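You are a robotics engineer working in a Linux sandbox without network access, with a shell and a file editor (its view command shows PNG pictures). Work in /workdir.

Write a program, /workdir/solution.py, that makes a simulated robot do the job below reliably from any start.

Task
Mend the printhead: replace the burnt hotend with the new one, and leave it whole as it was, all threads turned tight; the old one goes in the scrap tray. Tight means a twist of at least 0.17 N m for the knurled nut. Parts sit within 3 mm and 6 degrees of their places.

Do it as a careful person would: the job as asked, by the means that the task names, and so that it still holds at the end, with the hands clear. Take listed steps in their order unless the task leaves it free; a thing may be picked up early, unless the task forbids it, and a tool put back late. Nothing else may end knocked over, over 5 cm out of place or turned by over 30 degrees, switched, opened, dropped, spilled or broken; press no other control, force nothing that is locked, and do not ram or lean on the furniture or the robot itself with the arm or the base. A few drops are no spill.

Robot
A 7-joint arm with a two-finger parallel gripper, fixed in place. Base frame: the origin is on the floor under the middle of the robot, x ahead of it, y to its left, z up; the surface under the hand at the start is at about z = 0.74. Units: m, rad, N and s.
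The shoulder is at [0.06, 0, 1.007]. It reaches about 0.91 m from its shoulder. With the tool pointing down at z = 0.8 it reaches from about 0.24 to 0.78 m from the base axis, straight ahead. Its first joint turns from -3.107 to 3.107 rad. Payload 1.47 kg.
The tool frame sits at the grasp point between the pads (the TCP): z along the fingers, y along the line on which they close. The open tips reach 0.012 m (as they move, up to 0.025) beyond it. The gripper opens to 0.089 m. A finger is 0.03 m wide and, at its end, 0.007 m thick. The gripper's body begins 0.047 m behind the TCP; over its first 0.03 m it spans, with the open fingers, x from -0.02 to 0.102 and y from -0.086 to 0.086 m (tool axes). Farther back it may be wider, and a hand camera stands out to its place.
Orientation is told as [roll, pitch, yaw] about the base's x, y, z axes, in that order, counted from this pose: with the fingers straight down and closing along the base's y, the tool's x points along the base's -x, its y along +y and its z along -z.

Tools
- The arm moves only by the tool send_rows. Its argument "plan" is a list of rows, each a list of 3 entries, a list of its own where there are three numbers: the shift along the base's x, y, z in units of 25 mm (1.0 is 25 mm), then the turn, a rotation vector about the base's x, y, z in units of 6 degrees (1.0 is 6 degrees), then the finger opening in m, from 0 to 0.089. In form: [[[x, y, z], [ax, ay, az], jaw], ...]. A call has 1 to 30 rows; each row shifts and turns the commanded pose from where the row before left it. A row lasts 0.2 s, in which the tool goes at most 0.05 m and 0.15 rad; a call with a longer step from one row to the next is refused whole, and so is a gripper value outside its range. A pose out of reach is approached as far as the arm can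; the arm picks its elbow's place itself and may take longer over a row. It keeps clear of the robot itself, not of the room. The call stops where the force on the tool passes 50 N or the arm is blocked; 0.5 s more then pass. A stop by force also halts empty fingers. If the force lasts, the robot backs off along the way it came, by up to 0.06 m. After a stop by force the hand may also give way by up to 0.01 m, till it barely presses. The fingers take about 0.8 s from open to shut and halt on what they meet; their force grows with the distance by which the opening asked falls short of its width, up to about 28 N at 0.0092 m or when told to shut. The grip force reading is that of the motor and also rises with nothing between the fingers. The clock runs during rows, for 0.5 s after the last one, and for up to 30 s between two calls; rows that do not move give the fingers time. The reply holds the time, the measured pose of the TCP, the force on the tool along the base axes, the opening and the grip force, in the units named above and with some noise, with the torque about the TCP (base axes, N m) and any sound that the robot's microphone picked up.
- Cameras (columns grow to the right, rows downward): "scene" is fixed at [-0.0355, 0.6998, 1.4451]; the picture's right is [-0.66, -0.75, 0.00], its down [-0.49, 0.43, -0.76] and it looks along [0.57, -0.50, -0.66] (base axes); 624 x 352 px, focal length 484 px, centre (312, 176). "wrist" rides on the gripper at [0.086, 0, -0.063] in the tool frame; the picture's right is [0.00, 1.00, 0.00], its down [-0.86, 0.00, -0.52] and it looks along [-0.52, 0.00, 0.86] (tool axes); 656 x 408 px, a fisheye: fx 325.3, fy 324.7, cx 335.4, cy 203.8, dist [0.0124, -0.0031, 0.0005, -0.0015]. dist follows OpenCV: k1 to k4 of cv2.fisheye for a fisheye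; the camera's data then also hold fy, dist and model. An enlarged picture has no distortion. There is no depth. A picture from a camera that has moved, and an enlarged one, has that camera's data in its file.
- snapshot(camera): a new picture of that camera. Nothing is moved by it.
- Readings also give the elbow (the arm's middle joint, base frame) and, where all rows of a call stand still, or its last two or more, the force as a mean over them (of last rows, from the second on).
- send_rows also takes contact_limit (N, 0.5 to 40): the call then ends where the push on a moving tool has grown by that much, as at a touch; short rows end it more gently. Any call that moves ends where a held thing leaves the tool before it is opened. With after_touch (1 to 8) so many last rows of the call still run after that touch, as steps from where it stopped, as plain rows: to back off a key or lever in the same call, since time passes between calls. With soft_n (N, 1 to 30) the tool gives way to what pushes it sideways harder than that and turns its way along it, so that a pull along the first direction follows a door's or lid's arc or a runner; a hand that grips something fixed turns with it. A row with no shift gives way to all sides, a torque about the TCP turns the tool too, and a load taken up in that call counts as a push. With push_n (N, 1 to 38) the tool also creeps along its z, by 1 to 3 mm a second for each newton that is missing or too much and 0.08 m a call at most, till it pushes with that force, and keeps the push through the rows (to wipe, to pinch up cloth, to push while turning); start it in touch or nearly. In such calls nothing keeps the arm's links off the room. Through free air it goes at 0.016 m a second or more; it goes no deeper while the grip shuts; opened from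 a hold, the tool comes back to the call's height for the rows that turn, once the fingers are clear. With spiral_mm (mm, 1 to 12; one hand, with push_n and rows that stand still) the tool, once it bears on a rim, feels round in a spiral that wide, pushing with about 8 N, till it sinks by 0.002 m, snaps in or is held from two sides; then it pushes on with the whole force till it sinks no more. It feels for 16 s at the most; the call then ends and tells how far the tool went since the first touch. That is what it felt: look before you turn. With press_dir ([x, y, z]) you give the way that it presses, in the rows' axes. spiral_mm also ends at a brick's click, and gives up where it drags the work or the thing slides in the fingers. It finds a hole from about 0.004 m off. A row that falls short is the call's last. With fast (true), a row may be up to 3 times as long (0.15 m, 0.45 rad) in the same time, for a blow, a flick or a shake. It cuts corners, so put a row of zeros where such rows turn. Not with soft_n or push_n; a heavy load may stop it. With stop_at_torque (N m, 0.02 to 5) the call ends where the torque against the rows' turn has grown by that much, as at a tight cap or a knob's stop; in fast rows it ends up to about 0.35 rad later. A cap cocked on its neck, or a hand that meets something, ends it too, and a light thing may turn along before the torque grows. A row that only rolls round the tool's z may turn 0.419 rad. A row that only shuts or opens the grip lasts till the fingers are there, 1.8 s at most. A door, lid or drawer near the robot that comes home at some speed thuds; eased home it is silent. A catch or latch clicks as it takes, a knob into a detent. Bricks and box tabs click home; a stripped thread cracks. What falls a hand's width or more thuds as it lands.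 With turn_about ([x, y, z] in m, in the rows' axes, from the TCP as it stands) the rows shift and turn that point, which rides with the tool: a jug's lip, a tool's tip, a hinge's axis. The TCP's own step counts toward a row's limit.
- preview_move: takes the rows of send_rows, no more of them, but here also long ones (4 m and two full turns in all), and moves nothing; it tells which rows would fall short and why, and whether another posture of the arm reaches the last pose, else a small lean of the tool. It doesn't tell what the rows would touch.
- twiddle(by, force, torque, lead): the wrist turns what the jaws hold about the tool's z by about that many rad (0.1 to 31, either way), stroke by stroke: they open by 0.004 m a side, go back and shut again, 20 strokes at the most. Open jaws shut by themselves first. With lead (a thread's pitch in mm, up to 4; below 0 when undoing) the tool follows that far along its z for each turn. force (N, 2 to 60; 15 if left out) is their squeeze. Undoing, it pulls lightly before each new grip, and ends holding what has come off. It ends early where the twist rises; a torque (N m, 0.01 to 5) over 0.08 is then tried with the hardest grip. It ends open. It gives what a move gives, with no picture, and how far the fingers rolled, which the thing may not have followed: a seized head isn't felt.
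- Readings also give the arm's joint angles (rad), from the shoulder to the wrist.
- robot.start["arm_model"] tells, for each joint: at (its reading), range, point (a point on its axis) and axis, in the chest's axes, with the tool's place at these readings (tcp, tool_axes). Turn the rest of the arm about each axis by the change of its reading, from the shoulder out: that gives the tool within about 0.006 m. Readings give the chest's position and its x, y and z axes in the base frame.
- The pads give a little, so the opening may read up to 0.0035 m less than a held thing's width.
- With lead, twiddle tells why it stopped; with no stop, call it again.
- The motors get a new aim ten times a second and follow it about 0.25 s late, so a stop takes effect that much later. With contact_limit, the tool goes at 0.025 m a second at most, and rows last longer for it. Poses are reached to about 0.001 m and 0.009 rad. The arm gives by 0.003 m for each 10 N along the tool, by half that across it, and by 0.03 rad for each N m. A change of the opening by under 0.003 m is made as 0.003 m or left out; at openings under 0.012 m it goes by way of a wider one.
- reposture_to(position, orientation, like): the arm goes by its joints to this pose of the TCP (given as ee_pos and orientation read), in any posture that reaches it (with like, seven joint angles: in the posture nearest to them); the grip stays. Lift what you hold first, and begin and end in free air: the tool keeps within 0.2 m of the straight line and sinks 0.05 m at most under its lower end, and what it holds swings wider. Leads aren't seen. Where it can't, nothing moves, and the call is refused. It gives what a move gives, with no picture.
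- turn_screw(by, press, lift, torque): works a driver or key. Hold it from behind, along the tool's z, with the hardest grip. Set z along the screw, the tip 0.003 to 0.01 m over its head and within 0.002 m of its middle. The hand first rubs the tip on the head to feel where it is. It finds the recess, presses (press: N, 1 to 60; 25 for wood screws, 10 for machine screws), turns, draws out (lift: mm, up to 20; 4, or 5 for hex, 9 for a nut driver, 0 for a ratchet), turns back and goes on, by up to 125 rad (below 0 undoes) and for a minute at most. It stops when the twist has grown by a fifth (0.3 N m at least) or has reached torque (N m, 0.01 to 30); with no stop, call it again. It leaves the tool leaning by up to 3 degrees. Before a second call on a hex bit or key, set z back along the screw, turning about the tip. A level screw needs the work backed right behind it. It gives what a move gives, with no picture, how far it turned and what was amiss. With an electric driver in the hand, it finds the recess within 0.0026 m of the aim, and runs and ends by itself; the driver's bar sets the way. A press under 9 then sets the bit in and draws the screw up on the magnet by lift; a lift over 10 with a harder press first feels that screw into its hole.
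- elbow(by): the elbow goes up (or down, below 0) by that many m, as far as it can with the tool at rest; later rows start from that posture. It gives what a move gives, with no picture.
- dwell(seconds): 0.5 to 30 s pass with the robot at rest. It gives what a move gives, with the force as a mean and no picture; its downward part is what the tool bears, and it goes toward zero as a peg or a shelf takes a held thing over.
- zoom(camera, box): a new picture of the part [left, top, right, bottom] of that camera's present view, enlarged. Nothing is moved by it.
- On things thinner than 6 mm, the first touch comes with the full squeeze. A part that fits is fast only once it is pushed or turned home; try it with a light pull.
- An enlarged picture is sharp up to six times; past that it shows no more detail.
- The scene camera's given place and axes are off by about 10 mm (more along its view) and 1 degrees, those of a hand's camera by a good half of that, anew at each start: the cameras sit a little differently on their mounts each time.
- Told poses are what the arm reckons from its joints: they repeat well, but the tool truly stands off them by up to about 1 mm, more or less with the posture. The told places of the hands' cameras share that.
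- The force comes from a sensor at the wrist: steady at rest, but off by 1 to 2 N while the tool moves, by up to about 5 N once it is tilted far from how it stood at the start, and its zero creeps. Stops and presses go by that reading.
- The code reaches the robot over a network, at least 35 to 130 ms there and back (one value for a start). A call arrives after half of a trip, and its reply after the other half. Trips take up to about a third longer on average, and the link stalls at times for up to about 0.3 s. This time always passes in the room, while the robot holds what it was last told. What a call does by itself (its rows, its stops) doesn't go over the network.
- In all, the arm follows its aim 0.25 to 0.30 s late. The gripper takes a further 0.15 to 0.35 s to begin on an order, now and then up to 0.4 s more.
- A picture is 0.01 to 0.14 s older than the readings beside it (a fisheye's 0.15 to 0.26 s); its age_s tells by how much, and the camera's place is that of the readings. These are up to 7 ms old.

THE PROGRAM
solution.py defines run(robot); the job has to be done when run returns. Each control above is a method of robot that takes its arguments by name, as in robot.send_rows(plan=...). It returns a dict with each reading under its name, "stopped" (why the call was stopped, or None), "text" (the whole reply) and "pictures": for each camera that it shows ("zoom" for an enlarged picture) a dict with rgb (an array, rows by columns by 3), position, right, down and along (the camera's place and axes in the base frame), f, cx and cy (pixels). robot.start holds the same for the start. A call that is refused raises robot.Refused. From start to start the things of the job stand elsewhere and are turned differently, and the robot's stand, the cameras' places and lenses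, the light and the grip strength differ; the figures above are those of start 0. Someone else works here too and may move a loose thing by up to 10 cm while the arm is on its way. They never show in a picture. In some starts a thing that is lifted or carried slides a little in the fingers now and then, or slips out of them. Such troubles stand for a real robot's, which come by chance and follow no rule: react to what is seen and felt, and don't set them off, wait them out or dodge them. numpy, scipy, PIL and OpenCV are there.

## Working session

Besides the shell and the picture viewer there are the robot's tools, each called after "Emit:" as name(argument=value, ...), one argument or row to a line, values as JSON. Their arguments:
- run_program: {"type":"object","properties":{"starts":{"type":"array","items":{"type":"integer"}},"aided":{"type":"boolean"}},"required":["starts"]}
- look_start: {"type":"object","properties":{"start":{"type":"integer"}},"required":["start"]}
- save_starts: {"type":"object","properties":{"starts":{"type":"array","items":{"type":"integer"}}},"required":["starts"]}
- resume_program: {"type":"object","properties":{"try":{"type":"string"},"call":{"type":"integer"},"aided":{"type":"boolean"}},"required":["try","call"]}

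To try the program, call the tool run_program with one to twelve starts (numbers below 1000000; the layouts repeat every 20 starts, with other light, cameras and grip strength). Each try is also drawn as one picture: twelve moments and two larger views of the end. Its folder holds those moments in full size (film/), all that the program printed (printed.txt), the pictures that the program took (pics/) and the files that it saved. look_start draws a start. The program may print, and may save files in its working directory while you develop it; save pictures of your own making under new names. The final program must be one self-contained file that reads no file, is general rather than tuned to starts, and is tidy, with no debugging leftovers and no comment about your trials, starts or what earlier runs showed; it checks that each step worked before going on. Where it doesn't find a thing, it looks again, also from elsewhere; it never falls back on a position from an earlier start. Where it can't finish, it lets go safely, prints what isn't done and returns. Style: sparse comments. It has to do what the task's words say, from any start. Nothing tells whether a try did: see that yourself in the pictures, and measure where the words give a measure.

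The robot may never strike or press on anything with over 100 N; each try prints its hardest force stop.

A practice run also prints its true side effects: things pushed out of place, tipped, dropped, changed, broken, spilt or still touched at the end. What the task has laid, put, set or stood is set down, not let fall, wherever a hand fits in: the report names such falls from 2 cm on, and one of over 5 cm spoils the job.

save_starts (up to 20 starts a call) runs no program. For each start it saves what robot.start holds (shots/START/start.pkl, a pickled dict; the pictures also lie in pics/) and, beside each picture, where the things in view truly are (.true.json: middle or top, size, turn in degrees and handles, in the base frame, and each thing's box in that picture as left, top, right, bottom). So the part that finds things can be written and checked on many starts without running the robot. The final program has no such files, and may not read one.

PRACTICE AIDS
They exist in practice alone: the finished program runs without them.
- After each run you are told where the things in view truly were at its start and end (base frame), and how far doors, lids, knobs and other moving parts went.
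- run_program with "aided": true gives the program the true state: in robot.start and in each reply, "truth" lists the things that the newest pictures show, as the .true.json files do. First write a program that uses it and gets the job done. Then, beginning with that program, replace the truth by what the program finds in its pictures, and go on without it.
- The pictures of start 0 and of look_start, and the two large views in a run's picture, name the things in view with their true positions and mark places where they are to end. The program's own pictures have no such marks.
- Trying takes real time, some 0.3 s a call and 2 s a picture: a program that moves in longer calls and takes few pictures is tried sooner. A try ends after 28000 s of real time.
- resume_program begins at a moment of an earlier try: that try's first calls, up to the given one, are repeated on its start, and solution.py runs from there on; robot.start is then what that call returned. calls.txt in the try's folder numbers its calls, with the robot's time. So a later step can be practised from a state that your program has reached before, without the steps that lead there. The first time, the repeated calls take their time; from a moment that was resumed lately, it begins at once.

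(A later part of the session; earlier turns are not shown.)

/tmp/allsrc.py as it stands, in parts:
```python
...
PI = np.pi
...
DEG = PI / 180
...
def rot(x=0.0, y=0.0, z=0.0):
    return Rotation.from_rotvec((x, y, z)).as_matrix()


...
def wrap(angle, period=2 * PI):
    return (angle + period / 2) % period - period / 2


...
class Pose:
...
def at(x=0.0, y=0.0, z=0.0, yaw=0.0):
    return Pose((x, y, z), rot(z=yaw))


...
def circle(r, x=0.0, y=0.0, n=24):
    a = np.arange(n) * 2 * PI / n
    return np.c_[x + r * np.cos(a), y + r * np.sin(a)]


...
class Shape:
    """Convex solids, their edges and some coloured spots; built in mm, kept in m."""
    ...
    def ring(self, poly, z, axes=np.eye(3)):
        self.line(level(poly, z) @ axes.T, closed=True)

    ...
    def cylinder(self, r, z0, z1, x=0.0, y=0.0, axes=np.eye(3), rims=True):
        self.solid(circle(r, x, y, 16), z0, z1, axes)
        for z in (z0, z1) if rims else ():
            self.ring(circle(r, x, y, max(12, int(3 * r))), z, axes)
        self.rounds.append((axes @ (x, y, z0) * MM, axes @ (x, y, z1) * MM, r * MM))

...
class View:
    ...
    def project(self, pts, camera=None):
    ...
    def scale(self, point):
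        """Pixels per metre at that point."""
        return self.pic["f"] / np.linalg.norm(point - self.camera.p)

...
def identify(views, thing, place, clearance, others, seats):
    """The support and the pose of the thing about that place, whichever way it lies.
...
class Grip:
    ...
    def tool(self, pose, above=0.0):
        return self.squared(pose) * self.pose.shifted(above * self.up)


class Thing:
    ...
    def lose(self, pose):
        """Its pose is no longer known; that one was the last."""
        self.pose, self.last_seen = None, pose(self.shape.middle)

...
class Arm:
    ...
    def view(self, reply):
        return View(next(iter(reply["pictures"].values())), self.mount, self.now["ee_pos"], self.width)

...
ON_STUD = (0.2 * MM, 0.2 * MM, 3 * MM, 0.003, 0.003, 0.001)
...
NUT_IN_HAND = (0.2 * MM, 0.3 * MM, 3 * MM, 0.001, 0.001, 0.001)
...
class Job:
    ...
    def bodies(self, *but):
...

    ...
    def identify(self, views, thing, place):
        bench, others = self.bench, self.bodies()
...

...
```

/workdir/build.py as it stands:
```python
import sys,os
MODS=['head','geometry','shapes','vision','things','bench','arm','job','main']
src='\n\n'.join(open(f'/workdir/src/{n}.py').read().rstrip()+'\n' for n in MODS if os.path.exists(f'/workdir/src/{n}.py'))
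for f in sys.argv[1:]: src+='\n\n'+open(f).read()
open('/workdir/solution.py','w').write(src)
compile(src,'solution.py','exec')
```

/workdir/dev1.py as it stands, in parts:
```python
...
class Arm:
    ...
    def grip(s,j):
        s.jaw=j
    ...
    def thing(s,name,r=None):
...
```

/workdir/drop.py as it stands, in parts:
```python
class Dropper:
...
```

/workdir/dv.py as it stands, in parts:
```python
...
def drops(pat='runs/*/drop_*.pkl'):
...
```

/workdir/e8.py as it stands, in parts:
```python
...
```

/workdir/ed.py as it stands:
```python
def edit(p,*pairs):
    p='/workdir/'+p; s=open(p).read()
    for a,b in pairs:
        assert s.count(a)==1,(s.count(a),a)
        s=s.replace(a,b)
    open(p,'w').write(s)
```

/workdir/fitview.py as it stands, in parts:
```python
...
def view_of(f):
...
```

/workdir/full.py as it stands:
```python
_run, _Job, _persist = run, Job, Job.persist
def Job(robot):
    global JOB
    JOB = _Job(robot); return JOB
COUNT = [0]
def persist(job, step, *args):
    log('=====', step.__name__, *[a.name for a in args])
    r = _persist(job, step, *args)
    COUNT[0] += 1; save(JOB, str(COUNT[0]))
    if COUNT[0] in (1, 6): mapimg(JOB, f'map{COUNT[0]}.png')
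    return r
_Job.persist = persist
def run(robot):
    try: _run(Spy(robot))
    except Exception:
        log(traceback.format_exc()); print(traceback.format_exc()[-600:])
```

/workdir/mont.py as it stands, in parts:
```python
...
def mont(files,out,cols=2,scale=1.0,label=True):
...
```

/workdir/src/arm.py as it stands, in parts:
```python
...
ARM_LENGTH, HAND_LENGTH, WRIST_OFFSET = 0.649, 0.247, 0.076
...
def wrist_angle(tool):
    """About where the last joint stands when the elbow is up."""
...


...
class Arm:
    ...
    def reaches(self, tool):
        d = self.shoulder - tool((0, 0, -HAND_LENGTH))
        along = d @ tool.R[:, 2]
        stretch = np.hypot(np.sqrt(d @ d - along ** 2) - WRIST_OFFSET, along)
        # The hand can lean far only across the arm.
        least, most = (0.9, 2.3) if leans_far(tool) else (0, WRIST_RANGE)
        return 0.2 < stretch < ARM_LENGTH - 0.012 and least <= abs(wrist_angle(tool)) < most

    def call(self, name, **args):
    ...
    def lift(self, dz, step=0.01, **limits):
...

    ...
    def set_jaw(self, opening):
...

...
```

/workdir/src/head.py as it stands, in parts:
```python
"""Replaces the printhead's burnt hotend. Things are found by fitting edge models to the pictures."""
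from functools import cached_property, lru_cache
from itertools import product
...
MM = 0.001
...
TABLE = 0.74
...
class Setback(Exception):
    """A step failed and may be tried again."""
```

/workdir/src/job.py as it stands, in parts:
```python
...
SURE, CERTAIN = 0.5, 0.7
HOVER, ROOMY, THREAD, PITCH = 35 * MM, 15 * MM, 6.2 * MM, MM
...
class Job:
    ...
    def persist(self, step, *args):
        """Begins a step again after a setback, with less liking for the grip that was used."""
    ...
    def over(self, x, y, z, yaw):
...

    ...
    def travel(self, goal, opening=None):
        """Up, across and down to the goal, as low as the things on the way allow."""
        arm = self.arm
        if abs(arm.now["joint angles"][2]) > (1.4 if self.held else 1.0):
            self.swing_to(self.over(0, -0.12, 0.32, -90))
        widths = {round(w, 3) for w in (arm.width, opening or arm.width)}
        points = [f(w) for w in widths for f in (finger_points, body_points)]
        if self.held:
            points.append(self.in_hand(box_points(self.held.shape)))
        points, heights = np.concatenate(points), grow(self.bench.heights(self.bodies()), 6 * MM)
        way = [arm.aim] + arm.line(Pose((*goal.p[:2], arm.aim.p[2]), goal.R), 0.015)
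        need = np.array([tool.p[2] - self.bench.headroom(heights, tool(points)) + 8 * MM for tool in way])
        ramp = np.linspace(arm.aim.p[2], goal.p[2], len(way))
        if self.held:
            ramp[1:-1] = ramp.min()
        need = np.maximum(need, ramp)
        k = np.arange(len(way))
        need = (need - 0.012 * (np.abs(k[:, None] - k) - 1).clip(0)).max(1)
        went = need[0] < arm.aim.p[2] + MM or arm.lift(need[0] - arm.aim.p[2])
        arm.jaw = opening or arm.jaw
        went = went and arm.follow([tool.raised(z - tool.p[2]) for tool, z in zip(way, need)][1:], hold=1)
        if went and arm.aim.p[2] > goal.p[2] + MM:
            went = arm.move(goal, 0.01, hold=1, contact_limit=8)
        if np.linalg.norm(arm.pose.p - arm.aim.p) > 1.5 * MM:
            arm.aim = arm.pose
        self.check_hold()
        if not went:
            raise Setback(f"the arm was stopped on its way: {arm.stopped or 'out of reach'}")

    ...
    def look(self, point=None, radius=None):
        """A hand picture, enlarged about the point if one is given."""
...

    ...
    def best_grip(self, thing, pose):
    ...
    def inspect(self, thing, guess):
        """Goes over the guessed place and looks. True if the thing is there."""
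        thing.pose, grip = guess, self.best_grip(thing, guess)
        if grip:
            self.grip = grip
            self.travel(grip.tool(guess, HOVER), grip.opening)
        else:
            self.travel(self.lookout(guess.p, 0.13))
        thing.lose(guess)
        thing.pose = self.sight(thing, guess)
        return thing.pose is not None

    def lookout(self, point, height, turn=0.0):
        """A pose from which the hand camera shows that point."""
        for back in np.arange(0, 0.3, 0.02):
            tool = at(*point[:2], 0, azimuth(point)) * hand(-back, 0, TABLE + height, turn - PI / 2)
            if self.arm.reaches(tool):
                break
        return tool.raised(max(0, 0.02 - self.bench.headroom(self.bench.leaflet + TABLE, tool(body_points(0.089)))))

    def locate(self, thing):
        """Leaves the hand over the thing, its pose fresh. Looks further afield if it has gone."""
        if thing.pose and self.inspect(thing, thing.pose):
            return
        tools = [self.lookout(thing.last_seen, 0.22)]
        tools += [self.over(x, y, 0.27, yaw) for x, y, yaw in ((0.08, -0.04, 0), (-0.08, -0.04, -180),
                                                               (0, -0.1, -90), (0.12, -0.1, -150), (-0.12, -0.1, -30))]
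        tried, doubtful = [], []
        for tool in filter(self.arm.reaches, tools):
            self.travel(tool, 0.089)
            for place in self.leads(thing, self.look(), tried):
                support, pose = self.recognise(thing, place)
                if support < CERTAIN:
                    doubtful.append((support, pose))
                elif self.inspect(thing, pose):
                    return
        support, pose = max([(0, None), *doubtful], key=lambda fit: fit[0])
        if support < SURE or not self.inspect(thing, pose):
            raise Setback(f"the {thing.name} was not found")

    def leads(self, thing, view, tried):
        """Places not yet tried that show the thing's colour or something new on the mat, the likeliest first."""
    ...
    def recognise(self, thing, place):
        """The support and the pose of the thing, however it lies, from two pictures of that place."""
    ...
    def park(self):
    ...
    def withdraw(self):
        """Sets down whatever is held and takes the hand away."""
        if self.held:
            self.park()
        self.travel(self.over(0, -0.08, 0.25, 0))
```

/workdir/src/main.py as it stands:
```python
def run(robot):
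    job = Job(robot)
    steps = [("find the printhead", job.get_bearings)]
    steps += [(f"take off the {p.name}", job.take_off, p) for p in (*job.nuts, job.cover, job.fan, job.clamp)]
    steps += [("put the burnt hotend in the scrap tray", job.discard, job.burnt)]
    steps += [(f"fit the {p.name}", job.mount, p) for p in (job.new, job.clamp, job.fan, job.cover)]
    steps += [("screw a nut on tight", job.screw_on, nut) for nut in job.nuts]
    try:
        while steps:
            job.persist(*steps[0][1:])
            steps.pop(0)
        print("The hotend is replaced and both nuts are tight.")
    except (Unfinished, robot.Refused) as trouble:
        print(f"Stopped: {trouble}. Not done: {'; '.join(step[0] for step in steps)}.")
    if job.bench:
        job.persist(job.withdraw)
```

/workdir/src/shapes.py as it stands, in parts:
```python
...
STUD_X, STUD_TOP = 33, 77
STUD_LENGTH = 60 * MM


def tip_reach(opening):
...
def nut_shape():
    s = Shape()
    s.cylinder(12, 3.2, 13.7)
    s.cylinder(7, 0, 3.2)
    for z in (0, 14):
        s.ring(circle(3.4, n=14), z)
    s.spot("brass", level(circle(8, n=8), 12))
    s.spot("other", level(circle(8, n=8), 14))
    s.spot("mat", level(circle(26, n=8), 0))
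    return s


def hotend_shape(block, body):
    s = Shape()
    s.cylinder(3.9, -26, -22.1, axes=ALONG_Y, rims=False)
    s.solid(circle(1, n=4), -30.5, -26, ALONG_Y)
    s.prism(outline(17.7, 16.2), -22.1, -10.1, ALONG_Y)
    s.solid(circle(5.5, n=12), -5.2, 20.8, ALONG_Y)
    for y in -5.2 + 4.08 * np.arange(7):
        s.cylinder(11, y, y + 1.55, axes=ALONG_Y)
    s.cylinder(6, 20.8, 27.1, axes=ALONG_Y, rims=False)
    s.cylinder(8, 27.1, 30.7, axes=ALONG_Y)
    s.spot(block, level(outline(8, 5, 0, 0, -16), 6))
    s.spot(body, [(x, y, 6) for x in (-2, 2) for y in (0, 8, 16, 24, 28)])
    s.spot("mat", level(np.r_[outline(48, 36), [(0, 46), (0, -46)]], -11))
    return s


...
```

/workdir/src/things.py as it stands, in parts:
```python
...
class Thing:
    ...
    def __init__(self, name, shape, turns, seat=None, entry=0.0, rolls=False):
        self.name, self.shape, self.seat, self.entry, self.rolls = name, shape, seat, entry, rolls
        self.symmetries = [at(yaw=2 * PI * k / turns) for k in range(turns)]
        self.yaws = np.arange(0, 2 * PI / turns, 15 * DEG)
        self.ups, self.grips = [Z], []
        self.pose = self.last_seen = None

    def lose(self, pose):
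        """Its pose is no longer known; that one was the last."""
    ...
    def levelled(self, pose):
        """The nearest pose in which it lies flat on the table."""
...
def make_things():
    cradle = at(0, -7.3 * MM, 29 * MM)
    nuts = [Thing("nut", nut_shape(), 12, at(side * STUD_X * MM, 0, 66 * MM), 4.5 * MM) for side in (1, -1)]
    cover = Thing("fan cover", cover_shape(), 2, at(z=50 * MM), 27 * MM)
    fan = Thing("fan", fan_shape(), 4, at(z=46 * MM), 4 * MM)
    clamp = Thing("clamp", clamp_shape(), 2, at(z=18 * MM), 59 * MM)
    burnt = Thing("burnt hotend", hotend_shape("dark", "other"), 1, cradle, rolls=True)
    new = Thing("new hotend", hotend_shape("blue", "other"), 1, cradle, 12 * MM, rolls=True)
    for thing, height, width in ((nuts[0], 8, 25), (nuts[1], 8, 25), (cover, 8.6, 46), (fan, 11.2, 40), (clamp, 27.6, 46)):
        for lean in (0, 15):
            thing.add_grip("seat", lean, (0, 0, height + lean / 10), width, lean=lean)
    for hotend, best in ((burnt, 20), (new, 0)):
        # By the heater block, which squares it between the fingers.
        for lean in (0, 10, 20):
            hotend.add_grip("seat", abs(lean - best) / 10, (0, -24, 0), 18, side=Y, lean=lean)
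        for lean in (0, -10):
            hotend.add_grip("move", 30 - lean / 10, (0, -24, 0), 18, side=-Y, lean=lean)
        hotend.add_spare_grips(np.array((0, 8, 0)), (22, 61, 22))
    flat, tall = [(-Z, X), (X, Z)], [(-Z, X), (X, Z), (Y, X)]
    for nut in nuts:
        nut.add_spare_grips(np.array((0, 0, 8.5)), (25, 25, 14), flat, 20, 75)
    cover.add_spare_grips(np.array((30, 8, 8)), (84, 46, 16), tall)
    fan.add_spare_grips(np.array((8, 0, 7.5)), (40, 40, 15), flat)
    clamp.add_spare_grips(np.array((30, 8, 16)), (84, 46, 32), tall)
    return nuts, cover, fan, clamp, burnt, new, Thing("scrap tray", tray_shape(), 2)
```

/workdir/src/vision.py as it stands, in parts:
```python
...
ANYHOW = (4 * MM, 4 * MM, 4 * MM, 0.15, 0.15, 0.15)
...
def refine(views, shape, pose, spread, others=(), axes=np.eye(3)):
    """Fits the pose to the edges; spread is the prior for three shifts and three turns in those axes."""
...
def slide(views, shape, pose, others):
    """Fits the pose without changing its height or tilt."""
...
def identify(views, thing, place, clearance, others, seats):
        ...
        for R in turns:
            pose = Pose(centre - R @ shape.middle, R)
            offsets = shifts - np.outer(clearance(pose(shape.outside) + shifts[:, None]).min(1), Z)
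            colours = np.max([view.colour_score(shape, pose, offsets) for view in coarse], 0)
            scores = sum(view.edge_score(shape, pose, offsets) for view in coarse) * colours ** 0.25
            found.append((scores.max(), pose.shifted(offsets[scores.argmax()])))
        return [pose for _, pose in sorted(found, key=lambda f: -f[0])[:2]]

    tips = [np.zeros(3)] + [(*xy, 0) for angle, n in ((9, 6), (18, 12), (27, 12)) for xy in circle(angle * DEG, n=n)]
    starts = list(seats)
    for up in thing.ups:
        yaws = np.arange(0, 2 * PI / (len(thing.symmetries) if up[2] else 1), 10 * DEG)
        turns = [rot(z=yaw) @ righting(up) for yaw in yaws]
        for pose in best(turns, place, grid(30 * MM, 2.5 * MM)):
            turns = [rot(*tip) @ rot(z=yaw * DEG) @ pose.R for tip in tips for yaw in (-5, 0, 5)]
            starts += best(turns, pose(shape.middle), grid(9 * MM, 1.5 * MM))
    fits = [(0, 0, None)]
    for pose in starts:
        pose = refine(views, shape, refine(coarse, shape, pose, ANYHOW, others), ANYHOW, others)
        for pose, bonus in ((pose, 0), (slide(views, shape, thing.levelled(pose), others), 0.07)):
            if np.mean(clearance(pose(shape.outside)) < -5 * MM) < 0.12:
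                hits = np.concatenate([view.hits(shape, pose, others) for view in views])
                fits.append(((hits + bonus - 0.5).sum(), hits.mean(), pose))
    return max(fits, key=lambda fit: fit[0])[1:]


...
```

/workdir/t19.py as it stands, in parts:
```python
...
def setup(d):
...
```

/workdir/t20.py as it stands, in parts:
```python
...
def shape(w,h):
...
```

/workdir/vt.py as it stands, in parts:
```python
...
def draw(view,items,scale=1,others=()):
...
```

```bash
cd /workdir && python3 - <<'EOF'
from ed import edit
edit('src/head.py',('from functools import','from contextlib import suppress\nfrom functools import'),
('''    """A step failed and may be tried again."""
''','''    """A step failed and may be tried again."""


class Blocked(Setback):
    """The arm did not get where it was sent."""
'''))
edit('src/shapes.py',('STUD_LENGTH = 60 * MM\n','STUD_LENGTH = 60 * MM\nFIN_PITCH = 4.08\n'),('4.08 * np.arange(7)','FIN_PITCH * np.arange(7)'))
edit('src/vision.py',('''    fits = [(0, 0, None)]
    for pose in starts:
''','''    if thing.rolls:
        # A hotend's fins also fit when they are out of step.
        starts += [pose * at(y=k * FIN_PITCH * MM) for pose in starts[len(seats)::2] for k in (-2, -1, 1, 2)]
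    fits = [(0, 0, None)]
    for pose in starts:
'''))
edit('src/arm.py',('''        return 0.2 < stretch < ARM_LENGTH - 0.012 and least <= abs(wrist_angle(tool)) < most
''','''        return (0.16 < stretch < ARM_LENGTH - 0.012 and np.hypot(*tool.p[:2]) > 0.28
                and least <= abs(wrist_angle(tool)) < most)
'''))
edit('src/job.py',('''            raise Setback(f"the arm was stopped on its way''','''            raise Blocked(f"the arm was stopped on its way'''),
('''        for back in np.arange(0, 0.3, 0.02):
''','''        for back in sorted(np.arange(-0.1, 0.3, 0.02), key=abs):
'''),
('''            for place in self.leads(thing, self.look(), tried):
                support, pose = self.recognise(thing, place)
                if support < CERTAIN:
                    doubtful.append((support, pose))
                elif self.inspect(thing, pose):
                    return
''','''            for place in self.leads(thing, self.look(), tried):
                with suppress(Blocked):
                    support, pose = self.recognise(thing, place)
                    if support < CERTAIN:
                        doubtful.append((support, pose))
                    elif self.inspect(thing, pose):
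                        return
'''),
('''        thing.pose, grip = guess, self.best_grip(thing, guess)
        if grip:
            self.grip = grip
            self.travel(grip.tool(guess, HOVER), grip.opening)
        else:
            self.travel(self.lookout(guess.p, 0.13))
        thing.lose(guess)
''','''        thing.pose, grip = guess, self.best_grip(thing, guess)
        try:
            if grip:
                self.grip = grip
                self.travel(grip.tool(guess, HOVER), grip.opening)
            else:
                self.travel(self.lookout(guess.p, 0.13))
        finally:
            thing.lose(guess)
'''),
('''        """Sets down whatever is held and takes the hand away."""
        if self.held:
            self.park()
        self.travel(self.over(0, -0.08, 0.25, 0))
''','''        """Sets down whatever is held and takes the hand away."""
        arm = self.arm
        with suppress(Setback, Unfinished):
            if self.held:
                self.park()
        if self.held:
            arm.lift(TABLE - arm.aim.p[2], 3 * MM, contact_limit=3)
        if self.grip:
            arm.set_jaw(max(arm.jaw, self.grip.opening))
        arm.lift(max(0.0, TABLE + 0.22 - arm.aim.p[2]), 0.015)
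'''))
edit('src/main.py',('''    if job.bench:
        job.persist(job.withdraw)
''','''    with suppress(robot.Refused):
        job.withdraw()
'''))
EOF
OMP_NUM_THREADS=1 OPENBLAS_NUM_THREADS=1 python3 t19.py 'runs/030*/drop_*.pkl' | sed 's/np.float64//g'
```

```text
BAD 030_04 burnt hotend near1 s0.72 err[15, 1, 0] tilt 0/105 8s
BAD 030_20 burnt hotend near1 s0.62 err[0, 3, 0] tilt 0/105 8s
BAD 030_26 burnt hotend near1 s0.75 err[11, 1, -1] tilt 6/105 8s
BAD 030_29 burnt hotend near1 s0.72 err[15, 1, 0] tilt 0/105 8s
BAD 030_32 burnt hotend near1 s0.74 err[15, 1, 0] tilt 0/105 8s
34 cases 5 bad; true: [(0.84), (0.86), (0.89), (0.9), (0.91), (0.91), (0.92), (0.94)] false: [0, 0, 0, (0.62), (0.72), (0.72), (0.74), (0.75)] max time 17
```

View /tmp/m.png

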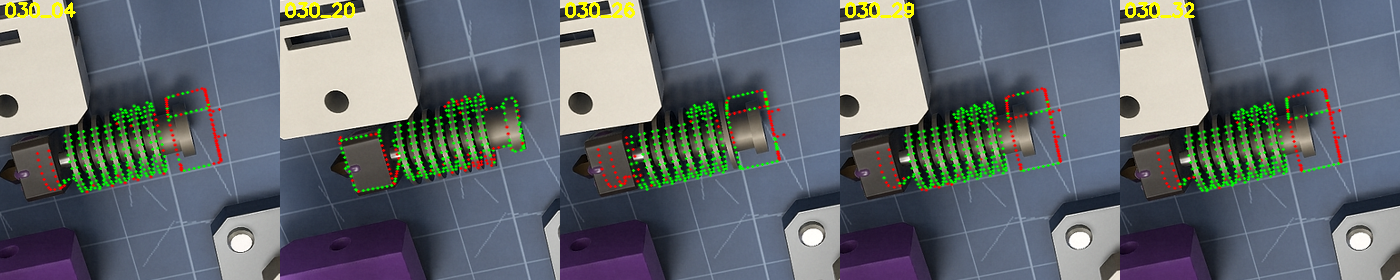

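```bash
cd /workdir && python3 - <<'EOF'
from ed import edit
edit('src/vision.py',('''    if thing.rolls:
        # A hotend's fins also fit when they are out of step.
        starts += [pose * at(y=k * FIN_PITCH * MM) for pose in starts[len(seats)::2] for k in (-2, -1, 1, 2)]
    fits = [(0, 0, None)]
    for pose in starts:
        pose = refine(views, shape, refine(coarse, shape, pose, ANYHOW, others), ANYHOW, others)
        for pose, bonus in ((pose, 0), (slide(views, shape, thing.levelled(pose), others), 0.07)):
            if np.mean(clearance(pose(shape.outside)) < -5 * MM) < 0.12:
                hits = np.concatenate([view.hits(shape, pose, others) for view in views])
                fits.append(((hits + bonus - 0.5).sum(), hits.mean(), pose))
    return max(fits, key=lambda fit: fit[0])[1:]
''','''    fit = best_fit([refine(coarse, shape, pose, ANYHOW, others) for pose in starts], (0, 0, None))
    return best_fit([fit[2] * alias for alias in thing.aliases if fit[2]], fit)[1:]
'''),
('''    tips = [np.zeros(3)] + [''','''    def best_fit(poses, fit):
        for pose in poses:
            pose = refine(views, shape, pose, ANYHOW, others)
            for pose, bonus in ((pose, 0), (slide(views, shape, thing.levelled(pose), others), 0.07)):
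                if np.mean(clearance(pose(shape.outside)) < -5 * MM) < 0.12:
                    hits = np.concatenate([view.hits(shape, pose, others) for view in views])
                    fit = max(fit, ((hits + bonus - 0.5).sum(), hits.mean(), pose), key=lambda f: f[0])
        return fit

    tips = [np.zeros(3)] + ['''))
edit('src/things.py',('''        self.ups, self.grips = [Z], []
''','''        self.ups, self.grips = [Z], []
        # Poses for which it is easily mistaken.
        self.aliases = [Pose(shape.middle, rot(x=PI)) * Pose(-shape.middle)]
'''),
('''        # By the heater block, which squares it between the fingers.
''','''        hotend.aliases = [at(y=(k * FIN_PITCH + 15.6 * flip) * MM, yaw=PI * flip) for k in range(-2, 3) for flip in (0, 1)]
        # By the heater block, which squares it between the fingers.
'''))
EOF
OMP_NUM_THREADS=1 OPENBLAS_NUM_THREADS=1 python3 t19.py 'runs/02[689]*/drop_*.pkl' 'runs/030*/drop_*.pkl' | sed 's/np.float64//g'
```

```text
BAD 026_00 nut near1 s0.73 err[-1, 0, -3] tilt 180/165 4s
BAD 028_02 fan cover near0 s0.58 err[45, -96, 25] tilt 74/0 16s
BAD 028_03 fan cover near0 s0.56 err[-88, -63, 37] tilt 85/0 16s
BAD 028_07 fan cover near0 s0.58 err[66, -95, 37] tilt 106/0 16s
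BAD 028_08 fan cover near0 s0.55 err[-54, -65, 38] tilt 85/0 16s
BAD 028_18 fan near1 s0.48 err[-2, -1, -109] tilt 180/0 7s
BAD 028_21 fan near1 s0.44 err[0, -3, -109] tilt 180/0 7s
BAD 028_26 fan near1 s0.44 err[-1, 14, -106] tilt 180/164 6s
BAD 029_14 fan cover near0 s0.59 err[61, -116, 44] tilt 73/0 14s
BAD 029_15 fan cover near0 s0.51 err[42, -112, 37] tilt 107/0 14s
BAD 030_26 burnt hotend near1 s0.65 err[0, 4, 0] tilt 0/105 8s
93 cases 11 bad; true: [(0.71), (0.72), (0.83), (0.84), (0.84), (0.84), (0.86), (0.86)] false: [(0.51), (0.55), (0.56), (0.58), (0.58), (0.59), (0.65), (0.73)] max time 17
```

```bash
cd /workdir; echo "3 020_start17 11 screw_on:nut:4 screw_on:nut1:4" > seed.txt; python3 build.py dev.py drop.py e8.py
```

```text
(no output)
```

Emit:
resume_program(
  try="020_start17",
  call=449,
  aided=true,
)

```text
start 17: the program ran to its end; ended at 1289 s after 473 calls; force stops 0; side effects: none; picture: runs/031_start17/film.png
truly, at the start (base frame, m): new hotend middle [0.397, 0.086, 0.751], turned -123.0 degrees; purple clamp middle [0.515, 0.12, 0.774], turned -90.0 degrees; black fan middle [0.515, 0.12, 0.793], turned -90.0 degrees; grey fan cover middle [0.515, 0.12, 0.798], turned -90.0 degrees; knurled nut middle [0.515, 0.153, 0.813], turned -90.0 degrees; knurled nut middle [0.515, 0.087, 0.813], turned -90.0 degrees; burnt hotend middle [0.508, 0.12, 0.769], turned -90.0 degrees; scrap tray top [0.582, 0.378, 0.744], turned -103.0 degrees; scrap tray middle [0.582, 0.378, 0.753], turned -103.0 degrees
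truly, at the end (base frame, m): new hotend middle [0.508, 0.119, 0.769], turned -90.0 degrees; purple clamp middle [0.516, 0.12, 0.774], turned -90.0 degrees; black fan middle [0.515, 0.12, 0.793], turned -90.0 degrees; grey fan cover middle [0.515, 0.12, 0.798], turned -90.0 degrees; knurled nut middle [0.515, 0.153, 0.813], turned -103.0 degrees; knurled nut middle [0.515, 0.087, 0.813], turned -131.0 degrees; burnt hotend middle [0.585, 0.377, 0.755], turned -28.0 degrees; scrap tray top [0.582, 0.378, 0.744], turned -103.0 degrees; leaflet middle [0.701, 0.0, 0.873], turned -78.0 degrees; scrap tray middle [0.582, 0.378, 0.753], turned -103.0 degrees
screw_on:nut:4
screw_on:nut1:4 [0.72 e0 t180/180] t t [0.71 e0 t180/180] t m t [0.72 e0 t0/0] [0.77 e1 t9/0]
```

```bash
cd /workdir && grep -E "IDENTIFY|DROP|!!|=====" runs/031*/log.txt | cut -c1-200 | head -30; cat > t21.py <<'EOF'
from t19 import *
ims=[]
for d in drops(sys.argv[1]):
    job,t=setup(d)
    if t.name!=sys.argv[2]: continue
    V=d['V'][1:]; s,pose=job.identify(V,t,np.array(d['last']))
    for v in V:
        c=pose(t.shape.middle); c2=v.project(c).astype(int); h=int(v.scale(c)*(t.shape.radius+.004)); k=170/h
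        im=draw(v,[(t.shape,pose)],k,job.bodies()); x,y=(c2*k).astype(int); ims.append(im[max(0,y-170):y+170,max(0,x-170):x+170].copy())
mont(ims,'/tmp/m.png',4,1)
EOF
python3 t21.py 'runs/031*/drop_*.pkl' nut
```

```text
===== screw_on:nut:4
===== screw_on:nut1:4
DROP nut row 4 [99.6, -51.9, 5.5]
!! Setback the nut slipped out of the fingers
IDENTIFY nut 0.72 fx [98.1, -87.4, 13.7] yaw 90.2 tilt 180.0 truth ([98.1, -87.6, 7.0], 180) err 0.1 5s
DROP nut row 1 [107.9, -61.4, 37.9]
!! Setback the nut slipped out of the fingers
IDENTIFY nut 0.71 fx [119.5, -96.5, 13.7] yaw 78.7 tilt 180.0 truth ([119.1, -96.4, 7.0], 180) err 0.4 5s
DROP nut row 0 [108.6, -4.0, 63.9]
!! Setback the nut slipped out of the fingers
IDENTIFY nut 0.72 fx [81.7, -4.7, 0.0] yaw 105.3 tilt 0.0 truth ([81.6, -4.7, 7.0], 0) err 0.1 5s
DROP nut row 7 [81.5, -3.9, 5.8]
!! Setback the nut slipped out of the fingers
IDENTIFY nut 0.77 fx [85.2, -3.1, -1.2] yaw 90.4 tilt 9.2 truth ([82.6, -2.6, 7.0], 0) err 1.5 4s
```

View /tmp/m.png

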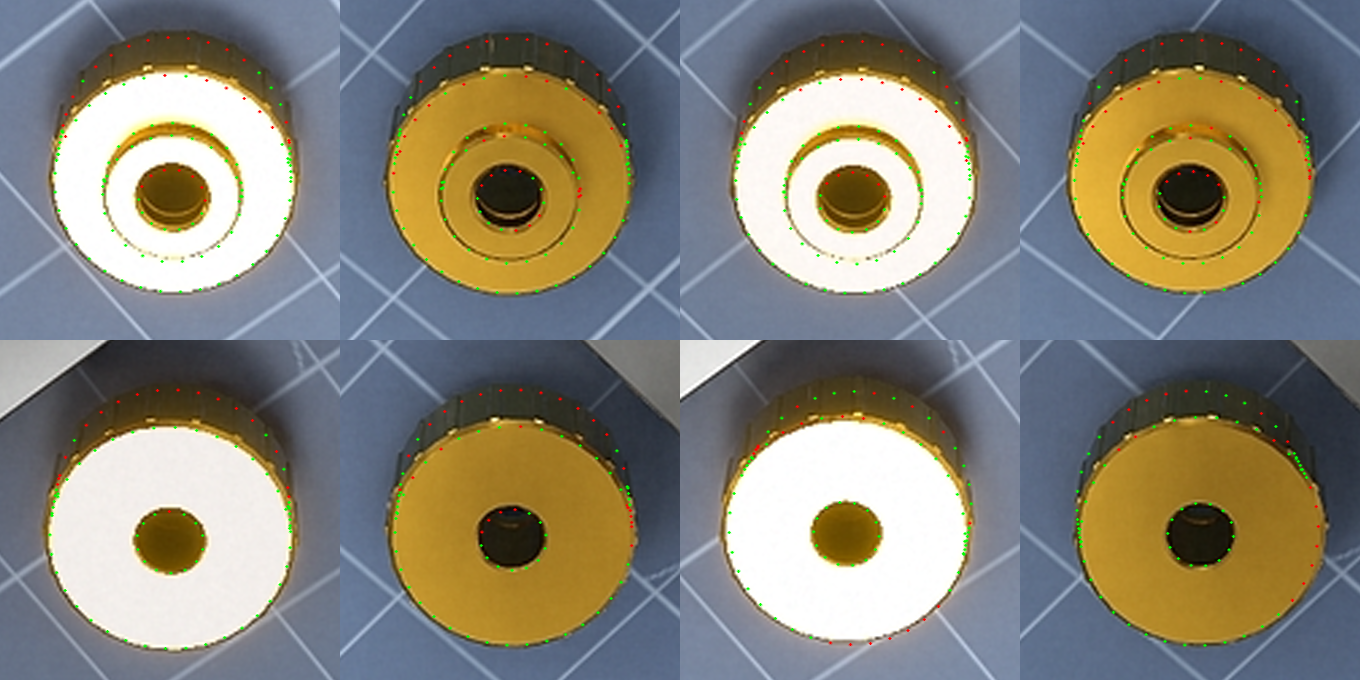

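```bash
cd /workdir && cat fitview.py | head -30; cat > t22.py <<'EOF'
from t19 import *
def mk(R,z0,z1,r,f0,f1,both):
    s=Shape(); s.cylinder(R,z0,z1,rims=both)
    s.ring(circle(r,n=36),f0); s.ring(circle(r,n=36),f1)
    s.cylinder(7,0,3.2)
    for z in (0,14): s.ring(circle(3.4,n=14),z)
    return s
def mk0(R,z0,z1):
    s=Shape(); s.cylinder(R,z0,z1); s.cylinder(7,0,3.2)
    for z in (0,14): s.ring(circle(3.4,n=14),z)
    return s
M={'old':nut_shape(),'12.2':mk0(12.2,3.1,13.9),'12.2b':mk0(12.2,3,14),'12.3':mk0(12.3,3,14),'12.1':mk0(12.1,3,14),'two':mk(12.4,3.6,13.4,11.9,3,14,True),'two2':mk(12.5,3.5,13.5,12,3,14,True)}
D=[d for p in('runs/026*/drop_*.pkl','runs/031*/drop_*.pkl') for d in drops(p) if d['name']=='nut' and d['truth']['tilt'] in(0,180)]
for k,s in M.items():
    out=[]
    for d in D:
        job,t=setup(d); c=np.array(d['truth']['centre']); R=rot(x=d['truth']['tilt']*DEG); V=d['V'][1:]
        p=Pose(c-R@(0,0,.007),R); p=slide(V,s,p,job.bodies()); q=refine(V,s,p,ANYHOW,job.bodies()); p1=slide(V[:1],s,p,job.bodies())
        out.append((np.mean([v.support(s,p,job.bodies()) for v in V]),np.mean([v.support(s,q,job.bodies()) for v in V]),abs(wrap(q.tilt,PI))/DEG,np.linalg.norm(p1.p-p.p)*1e3))
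    print(k,len(D),np.mean(out,0).round(2),np.min(out,0).round(2),np.max(out,0).round(2))
EOF
python3 t22.py
```

```text
from vt import *
def things_by_name():
    n,c,f,cl,b,nw,tr=make_things()
    d={t.name:t for t in [n[0],c,f,cl,b,nw,tr]}; d['fixture']=Thing('fixture',fixture_shape(),1); d['head']=Thing('head',printhead_shape([*n,c,cl]),1); return d
TH=things_by_name()
def fits(run):
    out=[]
    with open(f'/workdir/runs/{run}/fits.pkl','rb') as f:
        while True:
            try: out.append(pickle.load(f))
            except EOFError: break
    zs=sorted(glob.glob(f'/workdir/runs/{run}/pics/*zoom.png'),key=lambda p:int(os.path.basename(p).split('_')[0]))
    js=[json.load(open(p[:-4]+'.json')) for p in zs]
    keys=np.array([[*j['position'],j['cx']/1e3,j['cy']/1e3,j['f']/1e3] for j in js])
    ns=sorted({f['n'] for f in out})
    for f in out:
        if 'key' in f: f['path']=zs[np.linalg.norm(keys-np.array(f['key'])/[1,1,1,1e3,1e3,1e3],axis=1).argmin()]
        else: f['path']=zs[ns.index(f['n'])]
    return out
def loadpic(p):
    j=json.load(open(p[:-4]+'.json')); j['rgb']=cv2.imread(p)[...,::-1]; return j
def view_of(f):
    m=nominal(); m.told=Pose(*f['told']); m.pose=Pose(*f['mount']); m.cast=f['cast']
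    v=View(loadpic(f['path']),m,f['tcp'],f['w']); v.others=[(TH[n].shape,Pose(p,R)) for n,p,R in f['others']]; return v
def fitpic(f,pose=None,scale=1.5,crop=None):
    v=view_of(f); im=draw(v,[(TH[f['name']].shape,pose or Pose(*f['pose']))],scale,v.others)
    cv2.putText(im,f"{f['n']} {f['name']} {f['s']:.2f}",(4,16),0,0.55,(0,255,255),1); return im
if __name__=='__main__':
    F=[f for f in fits(sys.argv[1]) if str(f['n']) in sys.argv[3:]]
    mont([fitpic(f,scale=float(sys.argv[2])) for f in F],'/tmp/fit.png',2)
old 5 [0.67 0.72 2.05 0.14] [0.62 0.68 1.22 0.08] [0.72 0.76 3.28 0.22]
12.2 5 [0.74 0.85 1.96 0.49] [0.65 0.82 1.52 0.34] [0.8  0.87 2.73 0.61]
12.2b 5 [0.74 0.85 1.88 0.51] [0.67 0.82 1.47 0.41] [0.81 0.87 2.59 0.6 ]
12.3 5 [0.77 0.86 2.12 0.35] [0.73 0.83 1.52 0.29] [0.81 0.88 2.7  0.39]
12.1 5 [0.7  0.81 1.3  0.23] [0.61 0.76 0.55 0.06] [0.77 0.87 2.33 0.38]
two 5 [0.71 0.74 1.16 0.44] [0.67 0.72 0.24 0.32] [0.74 0.79 2.33 0.74]
two2 5 [0.73 0.8  1.04 0.46] [0.69 0.79 0.34 0.28] [0.8  0.83 1.48 0.79]
```

```bash
cd /workdir && cat > t23.py <<'EOF'
from fitview import *
def mk0(R,z0,z1):
    s=Shape(); s.cylinder(R,z0,z1); s.cylinder(7,0,3.2)
    for z in (0,14): s.ring(circle(3.4,n=14),z)
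    return s
M={'old':nut_shape(),'12.2':mk0(12.2,3,13.8),'12.3':mk0(12.3,3,14),'12.3b':mk0(12.3,3.2,13.7),'12.4':mk0(12.4,3.3,13.6)}
R={k:{} for k in M}
for run in ('020_start2','020_start6','020_start11','020_start12','020_start17'):
    for f in fits(run):
        if f['name']!='nut': continue
        v=view_of(f); p0=Pose(*f['pose']); kind='held' if f['held'] else 'stud' if p0.p[2]>0.79 else 'mat'
        for k,s in M.items():
            if kind=='held': p=refine([v],s,p0,NUT_IN_HAND,v.others,v.tool.R)
            elif kind=='stud': p=refine([v],s,p0,ON_STUD,v.others)
            else: p=slide([v],s,p0,v.others)
            R[k].setdefault(kind,[]).append([v.support(s,p,v.others),*((p.p-p0.p)@v.tool.R*1e3)])
for kind in ('held','stud','mat'):
    for k in M: a=np.array(R[k][kind]); print(kind,k,len(a),'mean',a.mean(0).round(2),'min s',a[:,0].min().round(2),'sd',a.std(0).round(2))
EOF
python3 t23.py
```

```text
held old 20 mean [ 0.83  0.02  0.   -0.02] min s 0.66 sd [0.09 0.02 0.02 0.02]
held 12.2 20 mean [ 0.85 -0.01 -0.03  0.22] min s 0.77 sd [0.04 0.02 0.08 0.07]
held 12.3 20 mean [ 0.76 -0.02 -0.03  0.44] min s 0.67 sd [0.05 0.01 0.1  0.17]
held 12.3b 20 mean [ 0.87 -0.02 -0.02  0.25] min s 0.76 sd [0.04 0.03 0.09 0.1 ]
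held 12.4 20 mean [ 0.87 -0.03 -0.    0.22] min s 0.76 sd [0.05 0.02 0.09 0.1 ]
stud old 71 mean [ 0.81  0.02  0.   -0.03] min s 0.69 sd [0.06 0.02 0.03 0.03]
stud 12.2 71 mean [ 0.86 -0.    0.    0.19] min s 0.76 sd [0.05 0.01 0.06 0.15]
stud 12.3 71 mean [ 0.81 -0.   -0.    0.39] min s 0.7 sd [0.06 0.02 0.08 0.14]
stud 12.3b 71 mean [ 0.91 -0.    0.    0.17] min s 0.81 sd [0.05 0.02 0.09 0.15]
stud 12.4 71 mean [ 0.93 -0.02  0.    0.13] min s 0.83 sd [0.04 0.02 0.1  0.14]
mat old 21 mean [ 0.74  0.02 -0.   -0.  ] min s 0.4 sd [0.09 0.11 0.01 0.  ]
mat 12.2 21 mean [ 0.81  0.06  0.01 -0.  ] min s 0.4 sd [0.1  0.14 0.14 0.  ]
mat 12.3 21 mean [ 0.81  0.24  0.03 -0.  ] min s 0.4 sd [0.1  0.15 0.2  0.  ]
mat 12.3b 21 mean [ 0.84  0.11  0.03 -0.  ] min s 0.36 sd [0.12 0.16 0.19 0.  ]
mat 12.4 21 mean [ 0.9   0.09  0.01 -0.  ] min s 0.41 sd [0.12 0.17 0.19 0.  ]
```

```bash
cd /workdir && python3 - <<'EOF'
from ed import edit
edit('src/shapes.py',('''    s.cylinder(12, 3.2, 13.7)
    s.cylinder(7, 0, 3.2)''','''    s.cylinder(12.4, 3.3, 13.6)
    s.cylinder(7, 0, 3.3)'''))
EOF
OMP_NUM_THREADS=1 OPENBLAS_NUM_THREADS=1 python3 t19.py 'runs/031*/drop_*.pkl' 'runs/026*/drop_0[0-3].pkl' | sed 's/np.float64//g'; cat summ.py; python3 build.py dev.py full.py
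```

```text
BAD 026_00 nut near1 s0.87 err[-1, 0, -3] tilt 180/165 4s
ok  026_01 nut near1 s0.92 err[0, 0, -2] tilt 88/90 4s
ok  026_02 nut near1 s0.85 err[0, 1, -1] tilt 1/0 4s
ok  026_03 fan near1 s0.91 err[0, 0, 1] tilt 180/180 6s
ok  031_00 nut near1 s0.86 err[0, 0, 0] tilt 180/180 5s
ok  031_01 nut near1 s0.85 err[0, 0, 0] tilt 180/180 4s
ok  031_02 nut near1 s0.83 err[0, 0, 0] tilt 0/0 4s
ok  031_03 nut near1 s0.81 err[-1, 0, 0] tilt 0/0 4s
8 cases 1 bad; true: [(0.81), (0.83), (0.85), (0.85), (0.86), (0.91), (0.92)] false: [(0.87)] max time 6
import sys,re,glob
for r in sys.argv[1:]:
  for d in sorted(glob.glob(f'/workdir/runs/{r}*')):
    try: L=open(d+'/log.txt').read()
    except FileNotFoundError: continue
    out=[]
    for b in L.split('===== ')[1:]:
        name=b.split('\n')[0]; n=len(re.findall(r'^  \d+ ',b,re.M))
        tag=''.join(w[0] for w in name.replace('_',' ').split())
        ex=''
        if name.startswith(('mount','screw')):
            ex=f"/{len(re.findall(r'.contact_limit.: 4,',b))}"+('s'*b.count('spiral_mm'))
        out.append(f"{tag}:{n}{ex}{'!'*b.count('!!')}")
    print(d.split('/')[-1],*out,re.findall(r' t(\d+)\.',L)[-1])
```

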